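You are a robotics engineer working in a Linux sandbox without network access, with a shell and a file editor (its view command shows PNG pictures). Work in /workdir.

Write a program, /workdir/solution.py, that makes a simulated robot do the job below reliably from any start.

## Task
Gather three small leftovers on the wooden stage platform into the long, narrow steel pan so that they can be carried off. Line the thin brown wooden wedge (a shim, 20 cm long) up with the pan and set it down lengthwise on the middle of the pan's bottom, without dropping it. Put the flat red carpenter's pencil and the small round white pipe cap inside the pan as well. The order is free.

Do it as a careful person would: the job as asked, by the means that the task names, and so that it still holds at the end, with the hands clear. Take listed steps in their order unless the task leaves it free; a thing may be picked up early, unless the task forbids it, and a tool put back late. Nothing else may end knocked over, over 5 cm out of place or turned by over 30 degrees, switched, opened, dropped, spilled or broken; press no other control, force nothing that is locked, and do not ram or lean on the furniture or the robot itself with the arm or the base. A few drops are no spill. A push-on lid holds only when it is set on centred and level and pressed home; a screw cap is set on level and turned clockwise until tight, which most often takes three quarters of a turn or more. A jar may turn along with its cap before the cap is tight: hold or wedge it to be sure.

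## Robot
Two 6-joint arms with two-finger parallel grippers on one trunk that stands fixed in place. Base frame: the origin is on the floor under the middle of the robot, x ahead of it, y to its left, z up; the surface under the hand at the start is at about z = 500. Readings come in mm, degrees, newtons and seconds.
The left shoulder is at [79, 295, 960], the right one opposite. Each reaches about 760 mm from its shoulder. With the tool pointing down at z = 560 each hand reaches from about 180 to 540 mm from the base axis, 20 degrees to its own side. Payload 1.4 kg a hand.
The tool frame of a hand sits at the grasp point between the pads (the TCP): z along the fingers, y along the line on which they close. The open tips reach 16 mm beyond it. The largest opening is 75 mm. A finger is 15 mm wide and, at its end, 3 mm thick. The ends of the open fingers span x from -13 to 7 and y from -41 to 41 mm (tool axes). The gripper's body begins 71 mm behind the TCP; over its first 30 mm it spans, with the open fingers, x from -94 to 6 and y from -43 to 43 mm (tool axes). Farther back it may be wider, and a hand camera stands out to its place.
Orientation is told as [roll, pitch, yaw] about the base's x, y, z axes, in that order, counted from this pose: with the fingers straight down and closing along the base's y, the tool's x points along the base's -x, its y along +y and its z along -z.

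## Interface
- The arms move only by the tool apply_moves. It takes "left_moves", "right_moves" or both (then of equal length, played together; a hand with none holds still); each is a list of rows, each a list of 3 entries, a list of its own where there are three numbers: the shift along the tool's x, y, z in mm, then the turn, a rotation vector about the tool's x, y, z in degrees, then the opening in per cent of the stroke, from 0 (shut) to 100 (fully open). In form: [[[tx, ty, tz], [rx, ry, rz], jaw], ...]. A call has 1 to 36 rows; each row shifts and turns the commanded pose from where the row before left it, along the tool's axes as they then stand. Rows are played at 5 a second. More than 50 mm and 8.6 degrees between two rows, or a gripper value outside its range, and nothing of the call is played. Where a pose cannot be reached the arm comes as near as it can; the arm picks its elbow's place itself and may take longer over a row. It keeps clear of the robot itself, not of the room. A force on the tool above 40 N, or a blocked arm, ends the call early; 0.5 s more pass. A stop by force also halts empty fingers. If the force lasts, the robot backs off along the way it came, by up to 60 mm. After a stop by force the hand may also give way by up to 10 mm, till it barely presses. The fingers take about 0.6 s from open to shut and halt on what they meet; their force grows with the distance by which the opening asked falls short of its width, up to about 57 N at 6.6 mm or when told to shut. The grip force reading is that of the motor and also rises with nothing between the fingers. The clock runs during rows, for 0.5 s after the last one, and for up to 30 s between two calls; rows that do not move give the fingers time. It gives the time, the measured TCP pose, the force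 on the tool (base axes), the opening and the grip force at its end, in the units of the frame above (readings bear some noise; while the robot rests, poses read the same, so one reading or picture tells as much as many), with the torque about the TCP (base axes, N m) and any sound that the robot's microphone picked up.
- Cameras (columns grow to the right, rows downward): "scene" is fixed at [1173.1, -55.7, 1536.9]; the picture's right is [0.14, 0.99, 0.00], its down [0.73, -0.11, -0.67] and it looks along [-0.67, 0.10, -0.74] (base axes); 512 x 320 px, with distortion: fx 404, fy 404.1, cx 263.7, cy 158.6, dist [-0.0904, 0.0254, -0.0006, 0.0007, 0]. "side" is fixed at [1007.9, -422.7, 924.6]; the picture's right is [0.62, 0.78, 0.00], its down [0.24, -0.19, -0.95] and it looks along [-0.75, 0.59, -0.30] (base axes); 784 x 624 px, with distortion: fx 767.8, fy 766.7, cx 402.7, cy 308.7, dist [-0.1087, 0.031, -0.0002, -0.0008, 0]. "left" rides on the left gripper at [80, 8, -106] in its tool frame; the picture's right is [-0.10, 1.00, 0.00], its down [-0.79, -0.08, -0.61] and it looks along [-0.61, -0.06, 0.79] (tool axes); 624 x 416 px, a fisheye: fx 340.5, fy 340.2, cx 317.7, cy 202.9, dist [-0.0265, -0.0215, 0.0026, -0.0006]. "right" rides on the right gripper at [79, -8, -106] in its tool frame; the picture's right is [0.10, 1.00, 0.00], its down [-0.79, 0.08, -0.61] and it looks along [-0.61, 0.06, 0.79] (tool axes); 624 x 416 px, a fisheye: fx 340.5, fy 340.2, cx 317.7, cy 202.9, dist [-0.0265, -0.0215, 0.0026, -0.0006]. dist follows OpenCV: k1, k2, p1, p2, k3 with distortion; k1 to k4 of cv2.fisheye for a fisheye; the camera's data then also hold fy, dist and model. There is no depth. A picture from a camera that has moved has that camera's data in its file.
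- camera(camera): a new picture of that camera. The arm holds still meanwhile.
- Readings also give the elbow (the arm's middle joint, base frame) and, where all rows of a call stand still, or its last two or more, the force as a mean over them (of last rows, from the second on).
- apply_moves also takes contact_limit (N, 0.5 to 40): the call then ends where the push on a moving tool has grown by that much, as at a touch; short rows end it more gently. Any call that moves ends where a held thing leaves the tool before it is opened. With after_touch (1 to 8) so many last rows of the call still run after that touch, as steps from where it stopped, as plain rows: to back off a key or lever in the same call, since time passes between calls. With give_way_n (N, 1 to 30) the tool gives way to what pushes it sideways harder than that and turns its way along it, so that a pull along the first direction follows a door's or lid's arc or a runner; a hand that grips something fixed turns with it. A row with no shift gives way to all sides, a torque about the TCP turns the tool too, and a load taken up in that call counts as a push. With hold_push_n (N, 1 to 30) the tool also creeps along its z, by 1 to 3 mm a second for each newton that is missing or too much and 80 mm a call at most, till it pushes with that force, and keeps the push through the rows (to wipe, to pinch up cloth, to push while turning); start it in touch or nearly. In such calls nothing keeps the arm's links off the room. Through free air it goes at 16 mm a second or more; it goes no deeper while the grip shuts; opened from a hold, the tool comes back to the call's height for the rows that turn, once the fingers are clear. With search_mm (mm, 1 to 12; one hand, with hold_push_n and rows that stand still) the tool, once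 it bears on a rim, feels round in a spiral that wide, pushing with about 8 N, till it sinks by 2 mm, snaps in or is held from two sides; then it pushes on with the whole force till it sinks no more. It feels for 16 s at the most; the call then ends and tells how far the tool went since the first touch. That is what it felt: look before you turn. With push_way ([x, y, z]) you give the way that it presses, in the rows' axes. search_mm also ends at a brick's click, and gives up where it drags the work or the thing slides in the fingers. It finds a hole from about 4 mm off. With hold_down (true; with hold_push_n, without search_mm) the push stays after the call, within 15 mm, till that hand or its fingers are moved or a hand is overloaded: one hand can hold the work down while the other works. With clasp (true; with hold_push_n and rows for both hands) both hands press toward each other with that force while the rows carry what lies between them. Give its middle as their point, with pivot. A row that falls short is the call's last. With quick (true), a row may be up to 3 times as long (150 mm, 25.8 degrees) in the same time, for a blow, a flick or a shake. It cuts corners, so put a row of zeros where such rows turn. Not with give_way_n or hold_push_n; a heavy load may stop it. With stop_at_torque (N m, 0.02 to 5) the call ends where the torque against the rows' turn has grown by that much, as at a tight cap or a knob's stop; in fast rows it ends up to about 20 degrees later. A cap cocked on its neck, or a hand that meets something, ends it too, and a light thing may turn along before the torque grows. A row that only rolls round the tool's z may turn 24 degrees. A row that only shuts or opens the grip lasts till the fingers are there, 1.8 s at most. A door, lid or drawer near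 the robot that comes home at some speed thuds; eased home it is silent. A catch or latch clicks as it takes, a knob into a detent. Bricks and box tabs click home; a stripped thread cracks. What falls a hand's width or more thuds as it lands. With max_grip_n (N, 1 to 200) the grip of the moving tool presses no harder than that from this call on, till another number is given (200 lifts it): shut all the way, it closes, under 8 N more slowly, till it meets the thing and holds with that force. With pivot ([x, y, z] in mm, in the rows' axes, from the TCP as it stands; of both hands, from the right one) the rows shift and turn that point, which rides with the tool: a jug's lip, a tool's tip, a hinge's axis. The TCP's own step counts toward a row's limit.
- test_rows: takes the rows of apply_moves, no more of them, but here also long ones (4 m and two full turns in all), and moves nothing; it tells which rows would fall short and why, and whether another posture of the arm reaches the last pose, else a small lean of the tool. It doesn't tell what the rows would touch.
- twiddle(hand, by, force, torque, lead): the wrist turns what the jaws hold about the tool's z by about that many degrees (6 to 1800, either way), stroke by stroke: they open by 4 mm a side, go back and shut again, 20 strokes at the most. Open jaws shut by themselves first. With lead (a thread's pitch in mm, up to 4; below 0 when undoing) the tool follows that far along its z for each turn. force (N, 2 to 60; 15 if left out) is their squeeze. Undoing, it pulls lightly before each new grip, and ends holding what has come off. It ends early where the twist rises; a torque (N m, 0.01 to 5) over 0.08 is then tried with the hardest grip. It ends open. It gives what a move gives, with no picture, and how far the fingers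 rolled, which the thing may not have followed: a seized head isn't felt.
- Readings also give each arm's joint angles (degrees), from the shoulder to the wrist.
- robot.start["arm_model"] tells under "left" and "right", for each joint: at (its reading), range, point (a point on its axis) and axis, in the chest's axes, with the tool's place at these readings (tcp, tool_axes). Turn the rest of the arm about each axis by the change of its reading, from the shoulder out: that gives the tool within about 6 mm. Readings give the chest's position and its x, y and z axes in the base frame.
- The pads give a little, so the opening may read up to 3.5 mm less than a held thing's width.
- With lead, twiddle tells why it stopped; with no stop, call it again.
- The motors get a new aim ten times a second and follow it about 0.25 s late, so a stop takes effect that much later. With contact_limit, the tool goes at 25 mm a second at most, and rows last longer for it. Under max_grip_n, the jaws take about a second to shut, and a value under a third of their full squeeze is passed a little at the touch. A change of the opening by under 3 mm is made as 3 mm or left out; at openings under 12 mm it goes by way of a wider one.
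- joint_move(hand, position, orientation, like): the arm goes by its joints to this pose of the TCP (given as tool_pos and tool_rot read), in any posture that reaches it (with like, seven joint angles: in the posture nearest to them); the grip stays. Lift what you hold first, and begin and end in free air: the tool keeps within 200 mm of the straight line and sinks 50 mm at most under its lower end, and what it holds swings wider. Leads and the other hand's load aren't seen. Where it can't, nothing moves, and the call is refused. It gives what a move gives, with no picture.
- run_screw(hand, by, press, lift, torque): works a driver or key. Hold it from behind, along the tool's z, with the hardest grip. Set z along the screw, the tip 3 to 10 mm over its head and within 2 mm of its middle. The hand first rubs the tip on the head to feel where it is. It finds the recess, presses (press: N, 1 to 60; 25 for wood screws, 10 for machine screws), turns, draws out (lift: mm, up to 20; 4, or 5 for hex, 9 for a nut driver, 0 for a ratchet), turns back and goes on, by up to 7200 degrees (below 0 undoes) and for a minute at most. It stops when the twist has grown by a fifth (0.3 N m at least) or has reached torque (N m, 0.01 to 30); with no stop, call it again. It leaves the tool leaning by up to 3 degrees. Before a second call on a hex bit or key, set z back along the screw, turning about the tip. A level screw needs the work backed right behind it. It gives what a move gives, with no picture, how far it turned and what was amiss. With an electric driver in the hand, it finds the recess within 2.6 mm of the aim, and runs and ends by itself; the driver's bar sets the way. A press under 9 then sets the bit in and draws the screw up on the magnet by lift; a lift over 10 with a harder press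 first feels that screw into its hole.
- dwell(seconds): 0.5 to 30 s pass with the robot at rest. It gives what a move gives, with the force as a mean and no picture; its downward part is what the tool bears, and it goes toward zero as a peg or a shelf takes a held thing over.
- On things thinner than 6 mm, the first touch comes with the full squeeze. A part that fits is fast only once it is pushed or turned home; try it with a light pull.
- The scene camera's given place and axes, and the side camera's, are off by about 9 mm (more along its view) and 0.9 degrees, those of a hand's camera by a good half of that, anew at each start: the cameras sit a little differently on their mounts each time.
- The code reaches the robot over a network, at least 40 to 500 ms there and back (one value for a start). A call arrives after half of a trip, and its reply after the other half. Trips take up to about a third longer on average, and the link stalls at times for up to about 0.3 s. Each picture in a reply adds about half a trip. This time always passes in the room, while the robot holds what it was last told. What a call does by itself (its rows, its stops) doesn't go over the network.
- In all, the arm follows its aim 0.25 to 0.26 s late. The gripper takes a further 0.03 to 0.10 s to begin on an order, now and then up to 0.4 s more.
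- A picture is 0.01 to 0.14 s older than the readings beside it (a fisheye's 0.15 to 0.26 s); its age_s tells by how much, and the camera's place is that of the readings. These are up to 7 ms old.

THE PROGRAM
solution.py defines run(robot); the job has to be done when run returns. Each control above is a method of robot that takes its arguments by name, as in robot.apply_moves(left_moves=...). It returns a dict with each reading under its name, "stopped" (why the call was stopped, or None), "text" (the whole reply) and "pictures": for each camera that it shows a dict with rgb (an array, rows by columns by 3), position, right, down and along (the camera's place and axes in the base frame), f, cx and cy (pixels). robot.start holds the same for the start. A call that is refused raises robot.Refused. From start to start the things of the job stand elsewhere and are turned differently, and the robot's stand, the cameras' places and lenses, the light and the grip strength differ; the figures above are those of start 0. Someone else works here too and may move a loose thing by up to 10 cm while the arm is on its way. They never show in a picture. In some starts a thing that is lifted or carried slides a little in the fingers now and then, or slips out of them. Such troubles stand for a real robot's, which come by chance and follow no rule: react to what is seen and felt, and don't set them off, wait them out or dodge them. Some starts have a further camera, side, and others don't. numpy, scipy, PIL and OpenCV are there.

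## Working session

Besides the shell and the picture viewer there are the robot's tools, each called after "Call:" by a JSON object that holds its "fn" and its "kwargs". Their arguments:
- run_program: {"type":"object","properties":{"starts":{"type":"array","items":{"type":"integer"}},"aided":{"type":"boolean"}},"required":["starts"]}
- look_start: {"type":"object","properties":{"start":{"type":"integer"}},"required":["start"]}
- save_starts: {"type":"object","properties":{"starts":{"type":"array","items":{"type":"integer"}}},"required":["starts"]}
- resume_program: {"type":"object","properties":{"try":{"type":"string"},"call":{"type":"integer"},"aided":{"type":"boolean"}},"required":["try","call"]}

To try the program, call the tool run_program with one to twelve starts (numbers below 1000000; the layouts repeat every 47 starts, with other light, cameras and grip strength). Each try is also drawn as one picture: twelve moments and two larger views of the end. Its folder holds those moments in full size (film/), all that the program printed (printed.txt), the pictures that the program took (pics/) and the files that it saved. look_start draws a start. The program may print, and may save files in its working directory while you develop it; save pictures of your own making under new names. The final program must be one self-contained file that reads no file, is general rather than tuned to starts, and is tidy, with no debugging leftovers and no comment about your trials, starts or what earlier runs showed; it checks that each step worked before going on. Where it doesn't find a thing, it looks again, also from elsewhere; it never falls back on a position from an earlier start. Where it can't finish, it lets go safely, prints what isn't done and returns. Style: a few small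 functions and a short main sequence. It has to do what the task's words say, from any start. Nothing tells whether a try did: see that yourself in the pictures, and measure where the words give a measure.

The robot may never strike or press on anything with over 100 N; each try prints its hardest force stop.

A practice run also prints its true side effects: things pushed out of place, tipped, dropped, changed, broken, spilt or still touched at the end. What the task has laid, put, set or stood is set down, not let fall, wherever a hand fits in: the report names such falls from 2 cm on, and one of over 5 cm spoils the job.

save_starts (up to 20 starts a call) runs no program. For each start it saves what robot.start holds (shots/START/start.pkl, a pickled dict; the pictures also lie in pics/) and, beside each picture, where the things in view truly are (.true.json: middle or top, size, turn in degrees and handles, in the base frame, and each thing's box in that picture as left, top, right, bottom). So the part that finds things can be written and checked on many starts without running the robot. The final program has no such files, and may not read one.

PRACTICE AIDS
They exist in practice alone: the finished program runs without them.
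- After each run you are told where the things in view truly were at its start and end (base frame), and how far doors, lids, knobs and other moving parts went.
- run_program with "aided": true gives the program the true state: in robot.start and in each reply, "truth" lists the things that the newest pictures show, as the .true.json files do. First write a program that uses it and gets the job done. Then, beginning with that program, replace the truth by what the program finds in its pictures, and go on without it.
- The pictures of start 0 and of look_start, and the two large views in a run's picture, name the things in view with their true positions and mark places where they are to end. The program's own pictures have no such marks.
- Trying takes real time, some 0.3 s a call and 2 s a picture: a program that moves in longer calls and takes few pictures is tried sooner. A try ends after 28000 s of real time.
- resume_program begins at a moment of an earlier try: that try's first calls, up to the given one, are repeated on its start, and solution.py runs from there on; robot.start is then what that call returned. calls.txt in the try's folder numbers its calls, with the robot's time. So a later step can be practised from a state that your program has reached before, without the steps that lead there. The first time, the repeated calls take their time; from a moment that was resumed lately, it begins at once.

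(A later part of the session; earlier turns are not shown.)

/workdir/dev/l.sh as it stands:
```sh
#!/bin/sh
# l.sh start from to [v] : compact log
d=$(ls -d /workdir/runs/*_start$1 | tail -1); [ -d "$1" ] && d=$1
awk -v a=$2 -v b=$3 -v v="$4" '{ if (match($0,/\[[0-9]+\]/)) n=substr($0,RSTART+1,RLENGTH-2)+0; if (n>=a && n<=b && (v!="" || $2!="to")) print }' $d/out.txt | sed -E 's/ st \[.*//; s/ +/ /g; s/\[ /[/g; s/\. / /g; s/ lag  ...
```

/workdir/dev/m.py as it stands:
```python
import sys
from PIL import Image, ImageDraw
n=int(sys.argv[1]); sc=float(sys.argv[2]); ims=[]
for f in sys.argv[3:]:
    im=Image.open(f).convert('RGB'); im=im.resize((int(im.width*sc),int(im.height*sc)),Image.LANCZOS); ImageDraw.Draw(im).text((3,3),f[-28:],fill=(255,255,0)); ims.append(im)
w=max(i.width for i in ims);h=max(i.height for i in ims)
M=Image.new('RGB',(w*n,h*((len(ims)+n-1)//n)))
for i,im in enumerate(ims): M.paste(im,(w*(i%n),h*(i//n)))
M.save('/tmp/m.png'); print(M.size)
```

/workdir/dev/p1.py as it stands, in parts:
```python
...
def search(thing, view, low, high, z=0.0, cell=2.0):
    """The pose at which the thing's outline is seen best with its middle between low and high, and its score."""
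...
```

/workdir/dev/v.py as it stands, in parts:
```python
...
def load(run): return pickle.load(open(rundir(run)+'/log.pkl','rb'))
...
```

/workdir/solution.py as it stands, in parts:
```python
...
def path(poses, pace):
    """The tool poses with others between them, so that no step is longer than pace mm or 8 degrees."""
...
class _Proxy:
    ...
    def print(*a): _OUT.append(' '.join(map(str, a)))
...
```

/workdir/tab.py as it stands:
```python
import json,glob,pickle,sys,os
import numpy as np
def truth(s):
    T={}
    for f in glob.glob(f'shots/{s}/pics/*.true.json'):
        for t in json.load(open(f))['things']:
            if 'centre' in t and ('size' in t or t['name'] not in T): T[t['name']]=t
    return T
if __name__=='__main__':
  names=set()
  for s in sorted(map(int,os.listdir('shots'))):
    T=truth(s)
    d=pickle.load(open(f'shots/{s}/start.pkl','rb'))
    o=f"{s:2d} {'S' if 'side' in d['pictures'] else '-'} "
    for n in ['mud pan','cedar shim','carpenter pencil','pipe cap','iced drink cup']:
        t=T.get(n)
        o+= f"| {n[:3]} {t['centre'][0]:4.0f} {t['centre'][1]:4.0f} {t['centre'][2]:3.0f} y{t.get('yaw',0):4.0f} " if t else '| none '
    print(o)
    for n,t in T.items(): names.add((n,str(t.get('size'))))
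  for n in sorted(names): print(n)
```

```bash
cd /workdir; sh dev/l.sh 37 1 60 v; ls runs/018_start37 runs/018_start37/film
```

```text
 [1] to [-54 -116 350 0 0 0.] miss [0.2 -2.4 -3.8 -0.1 0.5 -0 ] F [4.0, -0.7, 0.8]
 [2] to [-54 564 350 0 0 0.] miss [1.3 -0.3 -0 0.2 0.1 0.1] F [6.0, 1.0, -0.1]
 [3] to [45 130 340 0 8 0.] miss [-1.2 1 6.9 0.2 -1.3 0.3] F [-5.5, -2.9, 0.1]
[4] look right at [25.5 130.5 350.7 1 4.3 4.6]
 [5] to [-73.1 -128.9 349.7 0 0 0 ] miss [0.2 3.6 0.5 0 1.2 -0.7] F [3.2, 0.2, 0.1]
 [6] to [120 390 340 0 12 -90.] miss [-2.8 -0.6 5 0.2 -1 0.3] F [-3.4, 3.8, 0.1]
[7] look left at [94.8 379.6 348.5 3.6 7.6 -87.3]
 [8] to [50 400 340 0 9 0.] miss [0.9 1.5 -8.5 1.1 0.8 -0.8] F [5.0, -2.0, -0.3]
[9] look left at [52.6 402.4 331 1.2 9.2 -1.1]
 [10] to [-89.9 566 349.2 0 0 0 ] miss [2.2 -2.9 -2 -0.2 -0.8 0.9] F [3.6, -0.2, -0.7]
 [9] find pan [132 388.] y-5 sc 0.63 err [-2.2 -1.2] 0.0 tz 39
 [9] find shim [195 242.5] y154 sc 0.72 err [-0.5 -0.8] 0.0 tz 4
 [9] find cap [215 142.5] y0 sc 0.73 err [-0.5 0.2] 0.0 tz 18
 [9] find pencil [122.5 77.5] y0 sc 0.61 err [-0.2 1.9] -2.0 tz 4
PLAN shim sto left tool [192.4 244.5 15.2 0 -40 -25.5] grip [-5.1 0 15.2] via []
 [11] to [88 294.4 125.2 0 -40 -25.5] miss [-3 0.3 8.5 -0.8 0.2 0.7] F [-2.7, 2.0, 3.3]
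[12] look left at [77.5 298.7 135.1 -0 -39.6 -25.5]
 [12] follow shim d [-3.8 -2.2] -0.2 sc 0.66 err [-2.3 -2.3] 0.3 tz 4
 [13] to [188.1 244.2 95.2 0 -40 -25.7] miss [0.2 -1.3 1.1 0.5 0.1 -0.4] F [-4.7, 2.8, 4.3]
 [14] to [188.1 244.2 87.2 0 -40 -25.7] miss [1.4 -1.2 2.9 0.1 -0.6 -0.4] F [-2.7, 1.9, 3.3]
 [15] to [188.1 244.2 73.2 0 -40 -25.7] miss [-3.5 -0.2 -0.9 0.2 -0.1 -0.4] F [-3.6, 2.3, 3.8]
 [16] to [188.1 244.2 55.2 0 -40 -25.7] miss [-2.2 1.4 0.2 0.2 0.1 -0.2] F [-4.9, 1.3, 4.1]
 [16] low miss [-2.6 0.3 0.2] [-0.1 0.1 0.1] F [-4.9, 1.3, 4.1]
[17] look left at [182.2 244.7 52.9 0.3 -39.7 -26.1]
 [17] follow shim d [11.6 -1.6] -0.1 sc 0.68 err [9.4 -3.9] 0.2 tz 4
 [17] find shim [207.5 232.5] y154 sc 0.62 err [15.2 -4.3] 0.0 tz 4
 [18] to [187.4 242.7 47.2 0 -40 -25.8] miss [2.9 -0.5 1.6 0.1 -0.6 0.2] F [-4.3, 2.3, 3.8]
 [19] to [187.4 242.7 33.2 0 -40 -25.8] miss [-1.2 1.9 -2.4 -0.2 0.3 0.3] F [-4.9, 1.8, 3.9]
 [20] to [187.4 242.7 24.2 0 -40 -25.8] miss [-1.4 -0.3 -0.5 -0.3 0.1 0.1] F [-4.1, 3.3, 5.5]
 [21] low feel miss [4.5 -1 3.5] [0.1 -0.6 -0.1] F [-2.3, 1.7, 3.9]
 [22] jaw 0 -> 33.0 25.8N at [192.4 240.4 17.9 -0.1 -41.1 -25.7] F [-1.4, 0.4, 4.1]
 [23] to [192.4 240.4 155 -0.1 -41.1 -25.7] miss [-8.2 4.5 -18.7 0.1 1.7 -0.2] F [4.0, -2.9, -3.6]
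 [24] to [130.8 387.2 139.2 0 -40 -4.8] miss [-1.7 0.6 -2.4 -0.1 1 -0.3] F [3.6, -0.8, -2.8]
[25] look left at [128.6 386 138.3 -0.2 -39.1 -5 ]
 [25] held shim true-est [6.5 2.6 -1.5] -0.8 {'tilt': 1, 'foot_top_z': [617.0, 630.0]}
 [25] follow pan d [-0.6 -2.1] -0.6 sc 0.68 err [-0.1 1.8] -0.4 tz 39
 [26] to [130.1 385.2 104.2 -0 -40 -5.4] miss [4.4 -2 10.7 -0.7 -0.8 0.5] F [-1.6, 0.1, 3.3]
 [27] to [130.1 385.2 85.2 -0 -40 -5.4] miss [-2.7 0.2 0.7 -0 -0.1 0.2] F [-2.5, 0.9, 2.8]
 [28] to [130.1 385.2 67.2 -0 -40 -5.4] miss [-0.3 -0.6 -0.6 -0.1 -0.2 0.3] F [-0.5, 0.0, 4.7]
 [29] to [130.1 385.2 51.2 -0 -40 -5.4] miss [-0.4 1.3 1.2 0.4 0 -0.4] F [-1.1, -0.8, 4.1]
 [30] to [130.1 385.2 37.2 -0 -40 -5.4] miss [-2.8 0.7 7.2 0.2 1.7 -0.6] F [-3.2, 0.9, 13.3]
 [31] to [130.1 385.2 28.2 -0 -40 -5.4] miss [4.5 -0.6 -5.2 -0.8 -1.8 0.3] F [-0.6, 0.3, 4.3]
 [32] low feel miss [15.2 -0.7 2.9] [0.4 -4.3 -0.6] F [-3.3, 1.6, 7.4]
 [33] jaw 42.0 -> 39.5 0.0N at [145.2 382.4 21.9 -1 -44.4 -4.5] F [-2.8, 0.3, 6.6]
 [34] to [145.2 382.4 155 -1 -44.4 -4.5] miss [-8.4 4.9 -20.7 0.7 2.6 -0.3] F [2.8, -1.3, -3.7]
 [35] to [-91.6 562.1 352.5 0 0 0 ] miss [-3.6 -3.4 3 -0.1 0.6 0.3] F [0.8, -0.7, -1.5]
 [36] to [45 130 340 0 8 0.] miss [-2.4 -1.8 0.9 -0.3 -0.8 0.5] F [-5.5, -3.7, -0.1]
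[37] look right at [42.7 127.8 338.9 -0.2 7.1 0.4]
 [38] to [-74.3 -129.5 349.6 0 0 0 ] miss [-0.6 3.8 -2.4 0.3 0.7 -0.3] F [2.0, 1.0, -0.3]
 [39] to [120 390 340 0 12 -90.] miss [2 0.3 6.5 0.6 -0.2 0.6] F [-11.5, 5.2, 0.0]
[40] look left at [122.1 392.9 348.8 0.7 11.3 -88.5]
 [41] to [50 400 340 0 9 0.] miss [-0.9 1.4 -7.6 0.9 0.8 -1.1] F [3.5, -1.1, -0.3]
[42] look left at [51.5 402.1 332.9 1 9.2 -1.4]
 [43] to [-93.3 560.9 352.5 0 0 0 ] miss [3.6 -2.9 2.1 -0.4 -0.6 0.9] F [3.6, 0.6, -0.2]
 [42] find pan [88 400.] y-3 sc 0.51 err [-3.2 -1.2] 0.0 tz 39
 [42] find shim [115 400.] y176 sc 0.69 err [-1 2.9] 0.0 tz 8
 [42] find cap [215 142.5] y0 sc 0.74 err [-0.5 0.2] 0.0 tz 18
 [42] find pencil [122.5 77.5] y0 sc 0.61 err [-0.2 1.9] -2.0 tz 4
 shim seen [31.8 -0.5] -0.7 true [-31.1 0.4 8 ] -1.0
PLAN shim sto left tool [115.2 398.5 20.1 0 -5 -4.3] grip [-0.7 0 16.1] via []
 [44] to [60.7 402.6 130.1 0 -5 -4.3] miss [-2.9 1.3 6 -0.6 -0.1 -0.4] F [-5.1, 1.8, 4.4]
[45] look left at [53.7 405.6 135.7 -0.6 -4.6 -4.4]
 [45] follow shim d [-0.9 -1.7] -0.2 sc 0.81 err [-0.9 -0.3] -0.5 tz 8
 [46] to [114.2 396.9 100.1 -0 -5 -4.5] miss [-2.2 -4.2 -0.9 0.1 0.1 0.1] F [-4.7, 0.5, 2.7]
 [47] to [114.2 396.9 92.1 -0 -5 -4.5] miss [1.4 0.1 1.1 0.1 -0.2 0.2] F [-4.4, 1.1, 3.2]
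 [48] to [114.2 396.9 78.1 -0 -5 -4.5] miss [-0.4 2.6 2.6 0.1 -0.6 -0.1] F [-2.9, 0.6, 2.6]
 [49] to [114.2 396.9 60.1 -0 -5 -4.5] miss [-1.2 1.7 -3.1 0.1 0.1 -0.2] F [-4.8, 2.8, 3.1]
 [49] low miss [-1.3 1.6 -3.1] [-0.1 0.1 0.2] F [-4.8, 2.8, 3.1]
[50] look left at [110.7 396.8 56 0.1 -4.8 -4.8]
 [50] follow shim d [0 -1.7] 0.1 sc 0.81 err [-0.9 -2 ] -0.4 tz 8
 [50] find shim [145 392.5] y176 sc 0.51 err [29.5 -2.4] 0.0 tz 8
bring: the shim has been moved
 [51] to [110.7 396.8 155 0.1 -4.8 -4.8] miss [-0.7 0.3 -10.8 0.2 0.8 -0.1] F [5.2, -2.2, -3.5]
 [52] to [-94.3 560.7 353.7 0 0 0 ] miss [1.7 0.6 4.2 0.1 -0.5 0.3] F [-1.0, -1.0, -1.0]
 [53] to [55 90 340 0 8 0.] miss [-1.5 -2.8 2.5 -0.3 -1.2 0.1] F [-6.4, -2.8, 0.4]
[54] look right at [51.7 87.2 342.4 -0.3 6.9 0.2]
 [55] to [-75.7 -127.7 349.6 0 0 0 ] miss [2 2.7 -2.7 0.4 1.3 -0 ] F [4.2, 1.1, -0.3]
 [56] to [130 350 340 0 12 -90.] miss [-4.2 -1.3 0.4 -0.2 -0.4 0.4] F [6.7, -4.2, 0.4]
[57] look left at [132.5 344.5 347.9 1.7 10.3 -88.9]
survey: the arm fell short
 [59] to [-94.1 560.3 354 0 0 0 ] miss [-1.4 -2.8 2 -0.1 0 0.4] F [2.8, -0.1, -0.1]
 [60] to [45 170 320 0 8 0.] miss [0.4 -3.1 6.8 -0.2 -1.4 0.2] F [-5.6, -2.5, 0.5]
runs/018_start37:
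calls.txt
film
film.png
log.pkl
out.txt
pics
printed.txt
solution.py

runs/018_start37/film:
00_0s.png
01_27s.png
02_51s.png
03_71s.png
04_100s.png
05_129s.png
06_166s.png
07_213s.png
08_268s.png
09_317s.png
10_396s.png
11_472s.png
```

```bash
cd /workdir; cat dev/e1.py; sh dev/l.sh 37 128 166 v | grep -v "find"
```

```text
import sys,pickle,time,types; sys.path[:0]=['dev','.']
from main import *; import main
from tab import truth
from multiprocessing import Pool
np.set_printoptions(precision=1,suppress=True,linewidth=200)
NAMES={'pan':'mud pan','shim':'cedar shim','pencil':'carpenter pencil','cap':'pipe cap'}
def setup(s):
    d=pickle.load(open(f'shots/{s}/start.pkl','rb')); T=truth(s); cup=T['iced drink cup']['centre']; c=np.array([cup[0]-96.75,cup[1]-570,500])
    rb=types.SimpleNamespace(start=d); arms=[Arm(rb,h,c) for h in('right','left')]; scene={}
    for th in(PAN,SHIM,CAP,PENCIL):
        t=T[NAMES[th.name]]; scene[th]=lying(*(np.array(t['centre'])-c)[:2],0,(t['yaw']+90)%180-90)
    return arms,scene,d,c
def one(s):
    arms,scene,d,c=setup(s); o=f'{s:2d} p{scene[PAN][0,3]:.0f}'; t=time.time()
    for goal in(SHIM,CAP,PENCIL):
        o+=f' | {goal.name[:3]}'
        for k in range(5):
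            th=goal; way=plan(arms,th,scene,stowings)
            if not way and th is CAP: th=PENCIL; way=plan(arms,th,scene,sweeps); o+=' pen:'
            if not way:
                G,gc=grips(th,(-40,-25,25,40)); C,P=holds(arms,th,[scene[th]],G,scene); i=np.unravel_index((C+gc).argmin(),C.shape)
                o+=f' FAR skew {"RL"[i[0]]} c{C[i]:.0f} {numbers_of(P[i]@G[i[2]])}'
                if C[i]>100: break
                scene[th]=frame(-60*X)@scene[th]; continue
            arm,pose,grip,spot=way
            c0=holds([arm],th,[pose],grip[None],scene)[0].min(); n=numbers_of(pose@grip); g0=clearance(carry(pose@grip,hand_points(th.width+8)),scene,th).min()
            if th is not goal and not spot:
                C,P,S=sweeps(arms,th,grip[None],scene); i=arms.index(arm); w=C[i].argmin(); o+=f' SWEEP {scene[CAP][:2,3]}+{S[w,:2,3]} c{C[i].min():.0f} from {numbers_of(P[i,w,0]@grip)}'; scene[CAP]=S[w]@scene[CAP]; spot=free_spots(th,scene)
            C,P=holds([arm],th,spot or goals(th,scene),grip[None],scene); scene[th]=P[0,C.argmin(),0]; g1=clearance(carry(scene[th]@grip,hand_points(th.width+8)),scene,th).min()
            o+=f' {arm.side[0].upper()}(t{-n[4]:.0f} u{(grip@frame(8*Z))[0,3]:.0f} y{n[5]:.0f}>{numbers_of(scene[th]@grip)[5]:.0f} c{c0:.0f},{C.min():.0f}'+(f' G{g0:.0f},{g1:.0f}' if min(g0,g1)<4 else '')+')'
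            if not spot: break
    return o+f' {time.time()-t:.0f}'
if __name__=='__main__':
    with Pool(2) as p: print('\n'.join(p.map(one,list(map(int,sys.argv[1:])) or range(47))))
 [128] to [120 430 320 0 12 -90.] miss [-2 0.3 4 0.1 -0.7 0.1] F [-5.1, 2.5, 0.4]
[129] look left at [116 432.2 322.9 -0.4 11.3 -89.6]
 [130] to [50 440 320 0 9 0.] miss [-0.4 3 -6.7 0.7 1.1 -0.9] F [4.8, -1.3, -1.2]
[131] look left at [52.3 442.9 314 0.9 9.5 -1.3]
 [132] to [-94.4 560.5 354.4 0 0 0 ] miss [0.2 -2.4 0.9 -0.1 -1 0.9] F [3.7, 0.4, 0.6]
 shim seen [6 1.5] -1.2 true [-3.9 -1.2 8 ] -1.0
PLAN cap sto left tool [65.9 247.5 29.5 -0 -15 20 ] grip [-2.1 0 29.5] via []
 [133] to [-3.2 222.4 139.5 -0 -15 20 ] miss [-2.8 -2 6 -0.9 0.4 -0.4] F [-4.5, 4.8, 4.9]
[134] look left at [-8 225.4 142.4 -0 -14.5 19.4]
 [134] follow cap d [0.4 0.3] 0.0 sc 0.66 err [-1.4 1.1] 0.0 tz 18
 [135] to [66.1 248 109.5 -0 -15 20 ] miss [1.1 -0.4 1 0.6 -0.2 0.2] F [-4.2, 2.9, 3.1]
 [136] to [66.1 248 101.5 -0 -15 20 ] miss [2.4 -1.7 2 -0.4 -0.8 0.3] F [-0.4, -0.1, 0.8]
 [137] to [66.1 248 87.5 -0 -15 20 ] miss [-4.1 3.1 -1.9 0.3 0.3 -0.3] F [-3.1, 1.9, 2.2]
 [138] to [66.1 248 69.5 -0 -15 20 ] miss [-3.4 1.5 -0.5 0.4 0.4 -0.3] F [-4.1, 1.7, 3.1]
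 [138] low miss [-2.6 2.6 -0.5] [-0.3 0.4 0.3] F [-4.1, 1.7, 3.1]
[139] look left at [61.4 248.5 69.3 0.5 -14.6 19.6]
 [139] follow cap d [0.5 -0.3] 0.0 sc 0.62 err [-1 1.5] 0.0 tz 18
 [140] to [66.7 247.9 61.5 0 -15 20 ] miss [0.6 -0.7 0.5 -0.4 -0.1 0.2] F [-3.6, 1.8, 2.4]
 [141] to [66.7 247.9 47.5 0 -15 20 ] miss [-2.5 1.5 -0.1 0.1 0.2 0.1] F [-3.1, 3.2, 4.2]
 [142] to [66.7 247.9 29.5 0 -15 20 ] miss [2.5 -2.1 1.4 -0.3 -0.1 0.2] F [-3.6, 2.5, 3.7]
 [142] low miss [1.7 -2.8 1.4] [0.3 -0.1 -0.2] F [-3.6, 2.5, 3.7]
 [143] jaw 0 -> 50.7 25.7N at [68 247 28.1 -0 -15 20.1] F [-2.8, 1.6, 2.6]
 [144] to [68 247 155 -0 -15 20.1] miss [-1.3 3.1 -10.2 0.4 0.2 -0.1] F [2.7, -2.9, -3.7]
 [145] to [166.3 396 158.5 -0 -15 -2.9] miss [2.9 1 13.8 0.1 -1.1 0 ] F [4.6, -2.1, -1.2]
[146] look left at [169.4 395.3 174.5 -0.5 -16.3 -2.6]
 [146] held cap true-est [0.1 -2.1 0.9] 0.0 {'tilt': 1, 'foot_top_z': [646.0, 683.0]}
 [146] follow pan d [0.6 1.8] -0.7 sc 0.56 err [0.6 -3 ] -0.6 tz 39
 [147] to [167 396.9 123.5 0 -15 -3.6] miss [-3 -1.7 -4 0.1 0.9 0.2] F [-8.5, 2.8, 4.1]
 [148] to [167 396.9 104.5 0 -15 -3.6] miss [0.8 -1.1 2.8 -0.2 -0.4 -0 ] F [-2.6, 0.4, 1.8]
 [149] to [167 396.9 86.5 0 -15 -3.6] miss [-4 0.4 -2.5 -0 0.2 -0.4] F [-4.6, 1.0, 3.3]
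 [150] to [167 396.9 70.5 0 -15 -3.6] miss [-0.8 0.5 0.6 -0 0.2 -0.3] F [-3.6, 0.7, 2.3]
 [151] to [167 396.9 56.5 0 -15 -3.6] miss [-3 1.7 -0 -0 0.5 0 ] F [-6.2, 0.9, 3.3]
 [152] to [167 396.9 47.5 0 -15 -3.6] miss [2.2 -0.4 0.1 -0.2 -0.6 0.3] F [-3.2, 1.6, 2.3]
 [153] low feel miss [8.6 -1.5 1.1] [0.3 -1.3 -0.3] F [-5.8, 0.6, 6.3]
 [154] jaw 59.7 -> 56.3 0.1N at [175.4 394.3 40 -0.3 -16.5 -3.3] F [-0.5, 0.5, 4.3]
 [155] to [175.4 394.3 155 -0.3 -16.5 -3.3] miss [-10 4.7 -21.5 0.4 1.4 0 ] F [5.1, -1.5, -2.7]
 [156] to [-94.8 559.6 354.4 0 0 0 ] miss [3.3 1.3 4.5 0 -0.5 0 ] F [2.1, -0.2, -0.1]
 [157] to [45 170 320 0 8 0.] miss [-0.5 -3.8 6.4 -0.1 -0.5 0.5] F [-6.9, -4.3, 0.2]
[158] look right at [44.3 166.7 326.4 -0.1 7.5 0.4]
 [159] to [-79.7 -119.6 352.7 0 0 0 ] miss [0.5 1.3 -6.3 0.2 0.7 -0.5] F [5.4, 1.1, -2.4]
 [160] to [120 430 320 0 12 -90.] miss [-3.2 -2.9 3.5 0.3 -0.9 0.3] F [-4.0, 2.3, 0.7]
[161] look left at [117.4 428.1 323.6 0.4 10.9 -89.4]
 [162] to [50 440 320 0 9 0.] miss [-0.2 1.4 -6.1 1.1 1.1 -0.4] F [5.3, -1.7, -1.0]
[163] look left at [52.6 441.3 314.6 1.3 9.4 -0.8]
 [164] to [-94.8 559.7 354.5 0 0 0 ] miss [3.3 1.9 0 0 -0.5 0.6] F [2.6, 0.3, -0.4]
 shim seen [-34.4 -0.8] -0.2 true [-3.9 -1.2 8 ] -1.0
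PLAN pencil sto right tool [120.5 79 16.5 0 -15 1 ] grip [-2.1 0 16.5] via [array([60., 240., 60.])]
 [165] to [47.1 77.7 126.5 0 -15 1 ] miss [-3.9 -2.6 4.7 0.1 -0.2 0.4] F [-2.0, -2.0, 2.8]
[166] look right at [40.6 73.8 130.6 0.1 -14.8 1.5]
 [166] follow pencil d [-2.7 -3.2] 0.5 sc 0.68 err [-2.8 0.2] -0.5 tz 4
```

View /workdir/runs/018_start37/film.png

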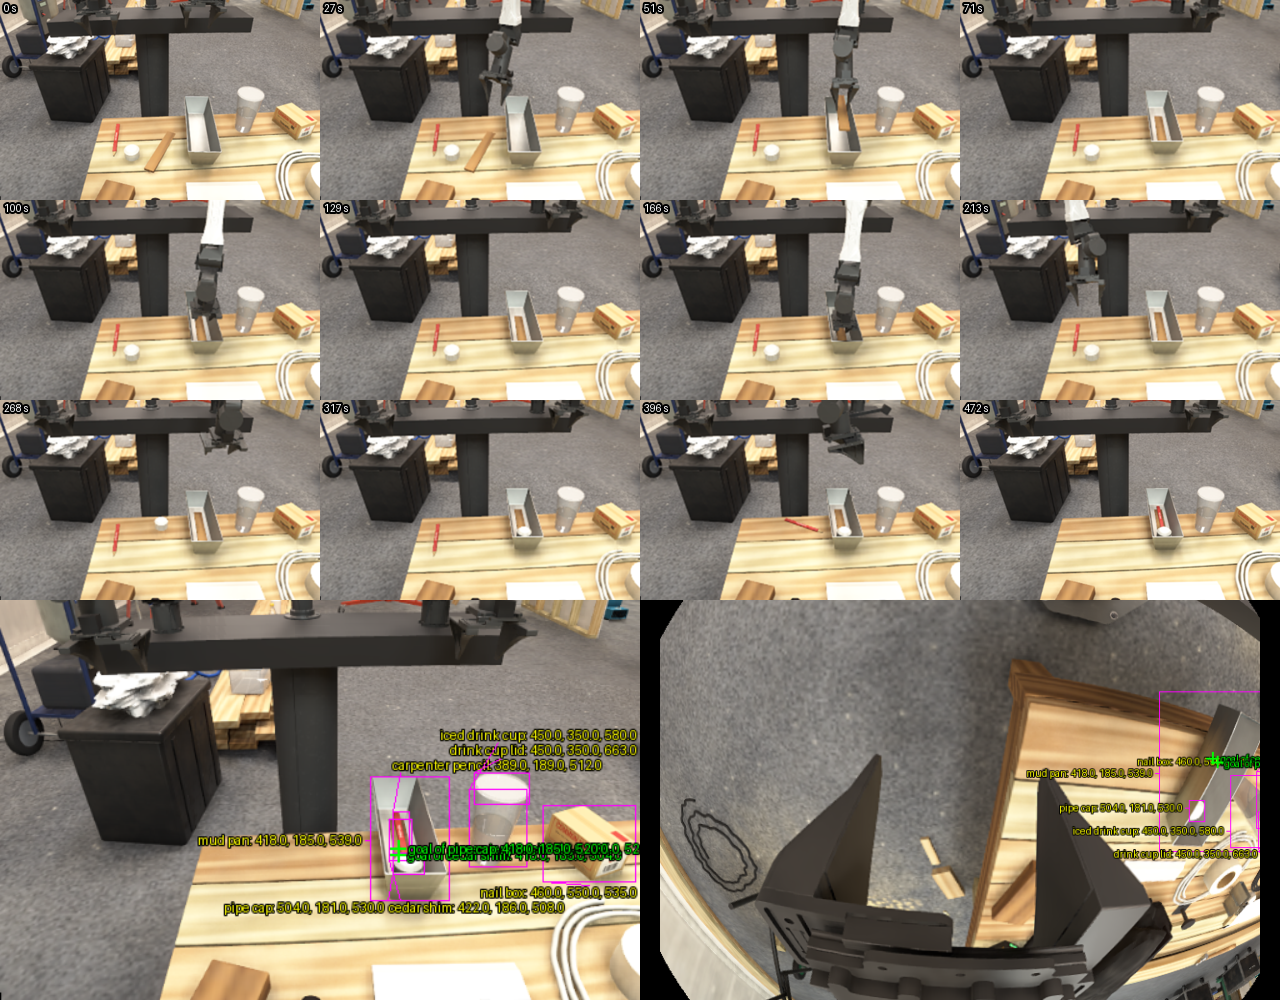

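```bash
cd /workdir; cat > dev/replay.py <<'E'
"""replay.py run a b [split] : writes a solution.py that replays calls a..b with a scene picture after each"""
import sys,pickle; sys.path[:0]=['dev','.']
run,a,b=sys.argv[1],int(sys.argv[2]),int(sys.argv[3])
st,c,LOG=pickle.load(open(run+'/log.pkl','rb'))
calls=[(e[1],e[2]) for e in LOG if e[0]=='move' and a<=e[1]<=b]
open('solution.py','w').write(f'''
CALLS={calls!r}
def run(robot):
    for n,k in CALLS:
        r=robot.apply_moves(**k); s='left' if 'left_moves' in k else 'right'
        t=robot.camera(camera='scene')['truth']
        t=t.get('things',[]) if isinstance(t,dict) else t
        print(n,r[s+'_tool_pos'],r[s+'_opening'],[(x['name'][:8],x['centre'],x.get('yaw'),x.get('tilt')) for x in t if x['name'] in('mud pan','pipe cap')])
''')
E
python dev/replay.py runs/018_start37 147 156; sed -n 144,160p runs/018_start37/calls.txt | cut -c1-200
```

```text
144 295.3 s apply_moves
145 297.6 s apply_moves
146 297.9 s camera
147 300.3 s apply_moves
148 301.7 s apply_moves
149 303.4 s apply_moves
150 304.8 s apply_moves
151 306.2 s apply_moves
152 307.6 s apply_moves
153 310.5 s apply_moves
154 312.1 s apply_moves
155 314.4 s apply_moves
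156 317.2 s apply_moves
157 319.7 s apply_moves
158 320.0 s camera
159 323.0 s apply_moves
160 326.9 s apply_moves
```

Call:
{"fn": "resume_program", "kwargs": {"try": "018_start37", "call": 146, "aided": true}}

```text
start 37: the program crashed; ended at 301 s after 2 calls; force stops 0; side effects: pipe cap is still touched; picture: runs/019_start37/film.png
truly, at the start (base frame, mm): cedar shim middle [549.0, 23.0, 504.0], turned -26.0 degrees; mud pan top [483.0, 167.0, 504.0], turned 175.0 degrees; carpenter pencil middle [486.0, -144.0, 504.0], turned 2.0 degrees; mud pan middle [483.0, 167.0, 539.0], turned 175.0 degrees; pipe cap middle [568.0, -78.0, 518.0], turned -93.0 degrees; drink cup lid middle [450.0, 350.0, 663.0], turned 160.0 degrees; iced drink cup middle [450.0, 350.0, 580.0], turned 160.0 degrees
truly, at the end (base frame, mm): cedar shim middle [442.0, 180.0, 508.0], turned -4.0 degrees; mud pan top [438.0, 179.0, 504.0], turned 177.0 degrees; carpenter pencil middle [486.0, -144.0, 504.0], turned 2.0 degrees; mud pan middle [438.0, 179.0, 539.0], turned 177.0 degrees; pipe cap middle [518.0, 175.0, 610.0], turned -86.0 degrees; iced drink cup middle [450.0, 350.0, 580.0], turned 160.0 degrees; drink cup lid middle [450.0, 350.0, 663.0], turned 160.0 degrees; baseboard offcut middle [730.0, 200.0, 506.0], turned 177.0 degrees; nail box middle [460.0, 550.0, 535.0], turned -163.0 degrees; building cable middle [749.0, 502.0, 505.0]; joint tape roll middle [750.0, 520.0, 526.0], turned -174.0 degrees; lumber offcut middle [800.0, -130.0, 519.0], turned 163.0 degrees
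Traceback (most recent call last):
  File "solution.py", line 8, in run
    print(n,r[s+'_tool_pos'],r[s+'_opening'],[(x['name'][:8],x['centre'],x.get('yaw'),x.get('tilt')) for x in t if x['name'] in('mud pan','pipe cap')])
                                                             ~^^^^^^^^^^
KeyError: 'centre'
```

```bash
cd /workdir; sed -i "s/if x\['name'\] in('mud pan','pipe cap')/if 'centre' in x and x['name'] in('mud pan','pipe cap')/" dev/replay.py; python dev/replay.py runs/018_start37 147 156
```

```text
(no output)
```

Call:
{"fn": "resume_program", "kwargs": {"try": "018_start37", "call": 146, "aided": true}}

```text
start 37: the program ran to its end; ended at 322 s after 20 calls; force stops 0; side effects: mud pan was pushed out of place; picture: runs/020_start37/film.png
truly, at the start (base frame, mm): cedar shim middle [549.0, 23.0, 504.0], turned -26.0 degrees; mud pan top [483.0, 167.0, 504.0], turned 175.0 degrees; carpenter pencil middle [486.0, -144.0, 504.0], turned 2.0 degrees; mud pan middle [483.0, 167.0, 539.0], turned 175.0 degrees; pipe cap middle [568.0, -78.0, 518.0], turned -93.0 degrees; drink cup lid middle [450.0, 350.0, 663.0], turned 160.0 degrees; iced drink cup middle [450.0, 350.0, 580.0], turned 160.0 degrees
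truly, at the end (base frame, mm): cedar shim middle [423.0, 186.0, 508.0], turned -4.0 degrees; mud pan top [419.0, 185.0, 504.0], turned 177.0 degrees; carpenter pencil middle [486.0, -144.0, 504.0], turned 2.0 degrees; mud pan middle [419.0, 185.0, 539.0], turned 177.0 degrees; pipe cap middle [504.0, 182.0, 530.0], turned -86.0 degrees; drink cup lid middle [450.0, 350.0, 663.0], turned 160.0 degrees; iced drink cup middle [450.0, 350.0, 580.0], turned 160.0 degrees; nail box middle [460.0, 550.0, 535.0], turned -163.0 degrees
147 [520.0, 175.7, 612.1] 50.7 [('mud pan', [438.0, 179.0, 539.0], 177.0, 0), ('pipe cap', [518.0, 175.0, 610.0], -86.0, 1)]
148 [523.6, 176.3, 597.3] 50.7 [('mud pan', [438.0, 179.0, 539.0], 177.0, 0), ('pipe cap', [521.0, 174.0, 595.0], -87.0, 0)]
149 [515.7, 180.1, 575.7] 50.7 [('mud pan', [438.0, 179.0, 539.0], 177.0, 0), ('pipe cap', [512.0, 178.0, 574.0], -87.0, 1)]
150 [521.7, 178.8, 562.7] 50.7 [('mud pan', [438.0, 179.0, 539.0], 177.0, 0), ('pipe cap', [518.0, 176.0, 561.0], -87.0, 1)]
151 [518.9, 180.4, 549.0] 50.7 [('mud pan', [438.0, 179.0, 539.0], 177.0, 0), ('pipe cap', [515.0, 178.0, 547.0], -86.0, 1)]
152 [524.6, 176.9, 540.0] 50.7 [('mud pan', [438.0, 179.0, 539.0], 177.0, 0), ('pipe cap', [521.0, 176.0, 539.0], -86.0, 0)]
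153 [528.3, 176.8, 531.1] 50.7 [('mud pan', [438.0, 179.0, 539.0], 177.0, 0), ('pipe cap', [525.0, 175.0, 531.0], -86.0, 1)]
154 [528.7, 176.6, 531.2] 56.0 [('mud pan', [438.0, 180.0, 539.0], 177.0, 0), ('pipe cap', [525.0, 176.0, 531.0], -86.0, 2)]
155 [521.2, 180.3, 626.2] 59.6 [('mud pan', [419.0, 185.0, 539.0], 177.0, 0), ('pipe cap', [504.0, 182.0, 530.0], -86.0, 2)]
156 [270.5, 338.9, 861.5] 59.6 [('mud pan', [419.0, 185.0, 539.0], 177.0, 0), ('pipe cap', [504.0, 182.0, 530.0], -86.0, 2)]
```

```bash
cd /workdir; python - <<'E'
import pickle,numpy as np,sys
sys.path[:0]=['dev','.']
np.set_printoptions(precision=1,suppress=True,linewidth=200)
st,c,LOG=pickle.load(open('runs/018_start37/log.pkl','rb'))
for e in LOG:
    if e[0]=='move' and e[1] in (32,33,34,153,154,155):
        rows=e[2]['left_moves']; print(e[1],{k:v for k,v in e[2].items() if k!='left_moves'},np.array([r[0]+r[1]+[r[2]] for r in rows])[:8 if e[1] in(34,155) else 1], e[3]['left_joint angles'],e[3]['left_opening'],e[3]['left_gripper_force'], e[3]['text'][:200].split('time_s')[0])
E
grep -h "jaw [1-9]" runs/018_*/out.txt | awk '{print $3, $5, $6}' | sort -n | tr '\n' ';'
```

```text
32 {'max_grip_n': 25, 'hold_push_n': 2, 'push_way': [0.666845547130232, 0.010692889125454567, 0.7451192377027535]} [[0. 0. 0. 0. 0. 0. 0.]] [19.1, 89.0, 0.0, 90.6, -38.4, 100.0, 9.5] 33.0 26.1 
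33 {'max_grip_n': 25} [[ 0.  0.  0.  0.  0.  0. 56.]] [19.2, 89.1, 0.0, 90.5, -38.5, 100.1, 9.6] 39.5 0.0 
34 {'max_grip_n': 25} [[-12.4   0.5 -14.5  -0.    0.   -0.   56. ]
 [-12.4   0.5 -14.5  -0.    0.   -0.   56. ]
 [-12.4   0.5 -14.5  -0.    0.   -0.   56. ]
 [-12.4   0.5 -14.5  -0.    0.   -0.   56. ]
 [-12.4   0.5 -14.5  -0.    0.   -0.   56. ]
 [-12.4   0.5 -14.5  -0.    0.   -0.   56. ]
 [-12.4   0.5 -14.5  -0.    0.   -0.   56. ]
 [  0.    0.    0.   -0.    0.   -0.   56. ]] [18.9, 64.3, 0.0, 108.8, -29.4, 99.9, 9.6] 42.0 0.1 
153 {'max_grip_n': 25, 'hold_push_n': 2, 'push_way': [0.26896890751864855, 0.0035236405219822788, 0.9631424145710207]} [[0. 0. 0. 0. 0. 0. 0.]] [15.2, 96.8, 0.0, 44.4, 27.8, 93.9, 9.9] 50.7 26.4 
154 {'max_grip_n': 25} [[ 0.   0.   0.   0.   0.   0.  79.6]] [15.3, 96.5, 0.0, 45.0, 27.3, 94.0, 9.9] 56.3 0.1 
155 {'max_grip_n': 25} [[ -4.2   0.6 -18.8   0.    0.    0.   79.6]
 [ -4.2   0.6 -18.8   0.    0.    0.   79.6]
 [ -4.2   0.6 -18.8   0.    0.    0.   79.6]
 [ -4.2   0.6 -18.8   0.    0.    0.   79.6]
 [ -4.2   0.6 -18.8   0.    0.    0.   79.6]
 [ -4.2   0.6 -18.8   0.    0.    0.   79.6]
 [  0.    0.    0.    0.    0.   -0.   79.6]] [15.1, 76.6, 0.0, 64.0, 29.6, 94.1, 9.8] 59.6 0.1 
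9.0 9.9 0.0N;9.0 9.9 0.2N;21.8 22.0 0.1N;21.9 21.8 0.0N;21.9 22.0 0.1N;21.9 22.1 0.1N;21.9 22.1 0.1N;21.9 22.1 0.1N;22.0 22.0 0.0N;22.0 22.0 0.1N;22.0 22.0 0.1N;22.0 22.0 0.1N;22.0 22.0 0.1N;22.2 22.4 0.2N;22.3 22.0 0.0N;22.3 22.0 0.1N;22.3 22.1 0.0N;22.3 22.1 0.0N;22.3 22.1 0.2N;22.3 22.2 0.1N;22.3 22.2 0.6N;22.3 22.3 0.0N;22.3 22.3 0.0N;22.3 22.3 0.1N;22.3 22.3 0.1N;41.8 42.0 0.1N;41.9 41.9 0.1N;41.9 41.9 0.1N;41.9 42.0 0.0N;42.0 39.5 0.0N;42.0 41.8 0.1N;42.0 42.0 0.1N;42.0 42.2 0.0N;42.0 42.2 0.0N;42.0 42.2 0.1N;42.0 42.2 0.1N;42.1 42.0 0.1N;42.1 42.1 0.1N;42.2 42.0 0.2N;42.2 42.2 0.0N;42.3 42.2 0.2N;42.3 42.3 0.0N;59.5 59.4 0.0N;59.5 59.5 0.1N;59.5 59.5 0.1N;59.7 56.3 0.1N;59.7 59.6 0.1N;59.7 59.6 0.1N;59.7 59.7 0.0N;59.7 59.8 0.1N;59.7 59.8 0.1N;59.8 59.8 0.1N;59.8 59.8 0.1N;59.8 60.0 0.1N;60.0 59.9 0.1N;60.0 59.9 0.1N;60.0 60.0 0.0N;60.0 60.0 0.1N;60.1 59.8 0.0N;60.1 59.9 0.1N;60.1 60.1 0.0N;60.2 60.0 0.0N;
```

```bash
cd /workdir; grep -H "jaw [1-9]" runs/01[568]_*/out.txt | sed -E 's/runs\///; s/\/out.txt://; s/ +/ /g; s/\[ /[/g; s/ F .*//' | awk '{gsub(/[][]/,""); if ($10>330 && $4>30) print $1,$2,$4,$6,"z",$11,"tilt",$13,"yaw",$14}' | sort -k3,3n -k8,8n | awk '{k=int(($3+5)/20); print k, $0}' | sort -k1,1n -k9,9n | cut -d' ' -f2- | column -c 200
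```

```text
bash: column: command not found
```

```bash
cd /workdir; python - <<'E'
import glob,re,numpy as np
R=[]
for f in sorted(glob.glob('runs/01[568]_*/out.txt')):
    for l in open(f):
        m=re.search(r'\[(\d+)\] jaw ([\d.]+) -> ([\d.]+) .*? at \[(.*?)\]',l)
        if m and float(m[2])>30:
            p=np.array(m[4].split(),float)
            if p[1]>330: R.append((round(float(m[2])/20),round(-p[4]),f[5:8]+'/'+f[14:-8],m[1],round(float(m[3])-float(m[2]),1),round(p[2]),round(p[0])))
R.sort()
for k in (2,3): print(k,'; '.join(f't{r[1]} z{r[5]} d{r[4]} {r[2]}' for r in R if r[0]==k))
E
```

```text
2 t4 z22 d0.0 015/25; t4 z27 d-0.1 016/32; t4 z24 d0.0 016/34; t4 z24 d0.0 018/42; t5 z21 d-0.1 015/22; t5 z25 d0.0 016/26; t5 z24 d0.2 016/32; t5 z23 d0.0 018/34; t5 z23 d0.0 018/36; t5 z23 d-0.1 018/38; t5 z23 d0.0 018/39; t5 z24 d0.0 018/40; t9 z25 d0.1 015/21; t10 z24 d0.0 015/4; t10 z23 d0.2 016/28; t10 z24 d0.0 018/37; t10 z24 d0.2 018/44; t10 z26 d0.1 018/45; t11 z22 d0.2 018/33; t15 z26 d0.0 016/27; t15 z24 d0.0 016/29; t15 z22 d0.2 016/33; t15 z24 d-0.1 018/41; t16 z24 d0.0 016/25; t16 z22 d0.2 018/33; t16 z22 d0.2 018/33; t20 z23 d0.0 015/16; t20 z21 d0.0 016/16; t20 z23 d0.0 016/30; t20 z24 d-0.1 016/31; t20 z25 d-0.2 016/35; t25 z23 d-0.2 018/43; t26 z24 d0.2 018/33; t44 z22 d-2.5 018/37
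3 t16 z40 d-3.4 018/37; t20 z34 d0.0 015/16; t20 z34 d0.1 015/21; t20 z39 d-0.2 015/22; t20 z36 d0.0 015/25; t20 z34 d-0.2 015/33; t20 z35 d0.0 015/4; t20 z36 d0.0 016/25; t20 z43 d0.1 016/27; t20 z33 d0.0 016/29; t20 z36 d0.0 016/30; t20 z36 d-0.2 016/33; t20 z35 d0.1 018/33; t20 z36 d-0.2 018/38; t20 z37 d0.0 018/39; t20 z32 d0.0 018/43; t20 z41 d0.2 018/44; t21 z36 d0.0 016/16; t25 z34 d0.0 018/42; t26 z44 d0.0 016/28; t26 z35 d0.2 016/35; t30 z36 d-0.1 016/31; t31 z45 d0.0 016/26; t32 z40 d-0.1 018/34; t36 z37 d0.2 016/32; t36 z42 d0.0 018/36; t36 z37 d-0.3 018/45; t37 z44 d-0.1 018/41; t41 z36 d0.0 018/40
```

```bash
cd /workdir; python - <<'E'
import sys; sys.path[:0]=['.']
from tab import truth
from collections import Counter
print(Counter((n,tuple(t['size'])) for s in range(47) for n,t in truth(s).items() if n in('mud pan','pipe cap','cedar shim','carpenter pencil')))
E
ls runs/018_start37/pics | head -5
cat > solution.py <<'E'
def run(robot):
    for c in ('left','side'):
        try: robot.camera(camera=c)
        except Exception as e: print(e)
    for jaw in (79.6,79.6,90,100,75):
        r=robot.apply_moves(left_moves=[[[0,0,0],[0,0,0],jaw]]*5); print(jaw*.75,r['left_opening'],r['left_gripper_force'],r['left_tool_pos'],r['text'].split('time_s')[0])
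        if jaw==100: robot.camera(camera='left')
E
```

```text
Counter({('cedar shim', (200.0, 34.0, 9.0)): 47, ('carpenter pencil', (168.0, 14.0, 8.0)): 47, ('mud pan', (310.0, 105.0, 78.0)): 47, ('pipe cap', (52.0, 52.0, 36.0)): 47})
000_left.json
000_left.png
000_right.json
000_right.png
000_scene.json
```

Call:
{"fn": "resume_program", "kwargs": {"try": "018_start37", "call": 154, "aided": true}}

```text
start 37: the program ran to its end; ended at 333 s after 8 calls; force stops 0; side effects: mud pan is still touched; picture: runs/021_start37/film.png
truly, at the start (base frame, mm): cedar shim middle [549.0, 23.0, 504.0], turned -26.0 degrees; mud pan top [483.0, 167.0, 504.0], turned 175.0 degrees; carpenter pencil middle [486.0, -144.0, 504.0], turned 2.0 degrees; mud pan middle [483.0, 167.0, 539.0], turned 175.0 degrees; pipe cap middle [568.0, -78.0, 518.0], turned -93.0 degrees; drink cup lid middle [450.0, 350.0, 663.0], turned 160.0 degrees; iced drink cup middle [450.0, 350.0, 580.0], turned 160.0 degrees
truly, at the end (base frame, mm): cedar shim middle [442.0, 180.0, 508.0], turned -4.0 degrees; mud pan top [438.0, 179.0, 504.0], turned 177.0 degrees; carpenter pencil middle [486.0, -144.0, 504.0], turned 2.0 degrees; mud pan middle [438.0, 179.0, 539.0], turned 177.0 degrees; pipe cap middle [526.0, 174.0, 530.0], turned -86.0 degrees; iced drink cup middle [450.0, 350.0, 580.0], turned 160.0 degrees; baseboard offcut middle [730.0, 200.0, 506.0], turned 177.0 degrees; drink cup lid middle [450.0, 350.0, 663.0], turned 160.0 degrees; nail box middle [460.0, 550.0, 535.0], turned -163.0 degrees; building cable middle [749.0, 502.0, 505.0]; lumber offcut middle [800.0, -130.0, 519.0], turned 163.0 degrees; joint tape roll middle [750.0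, 520.0, 526.0], turned -174.0 degrees
59.699999999999996 56.3 0.2 [529.7, 176.1, 531.2] 
59.699999999999996 56.3 0.1 [529.7, 176.1, 531.2] 
67.5 56.3 0.0 [530.1, 176.4, 531.0] 
75.0 56.6 0.0 [530.2, 176.1, 531.1] 
56.25 55.4 0.1 [531.0, 175.8, 530.5]
```

```bash
cd /workdir; ls runs/021_start37/pics runs/021_start37/film | tr '\n' ' '; python dev/m.py 2 1 $(ls runs/021_start37/pics/*left.png | tail -2) $(ls runs/021_start37/pics/*side.png 2>/dev/null | tail -1)
```

```text
runs/021_start37/film: 00_298s.png 01_298s.png 02_315s.png 03_315s.png 04_315s.png 05_315s.png 06_333s.png 07_333s.png 08_333s.png 09_333s.png 10_333s.png 11_333s.png  runs/021_start37/pics: 190_left.json 190_left.png 191_side.json 191_side.png 197_left.json 197_left.png (1568, 1248)
```

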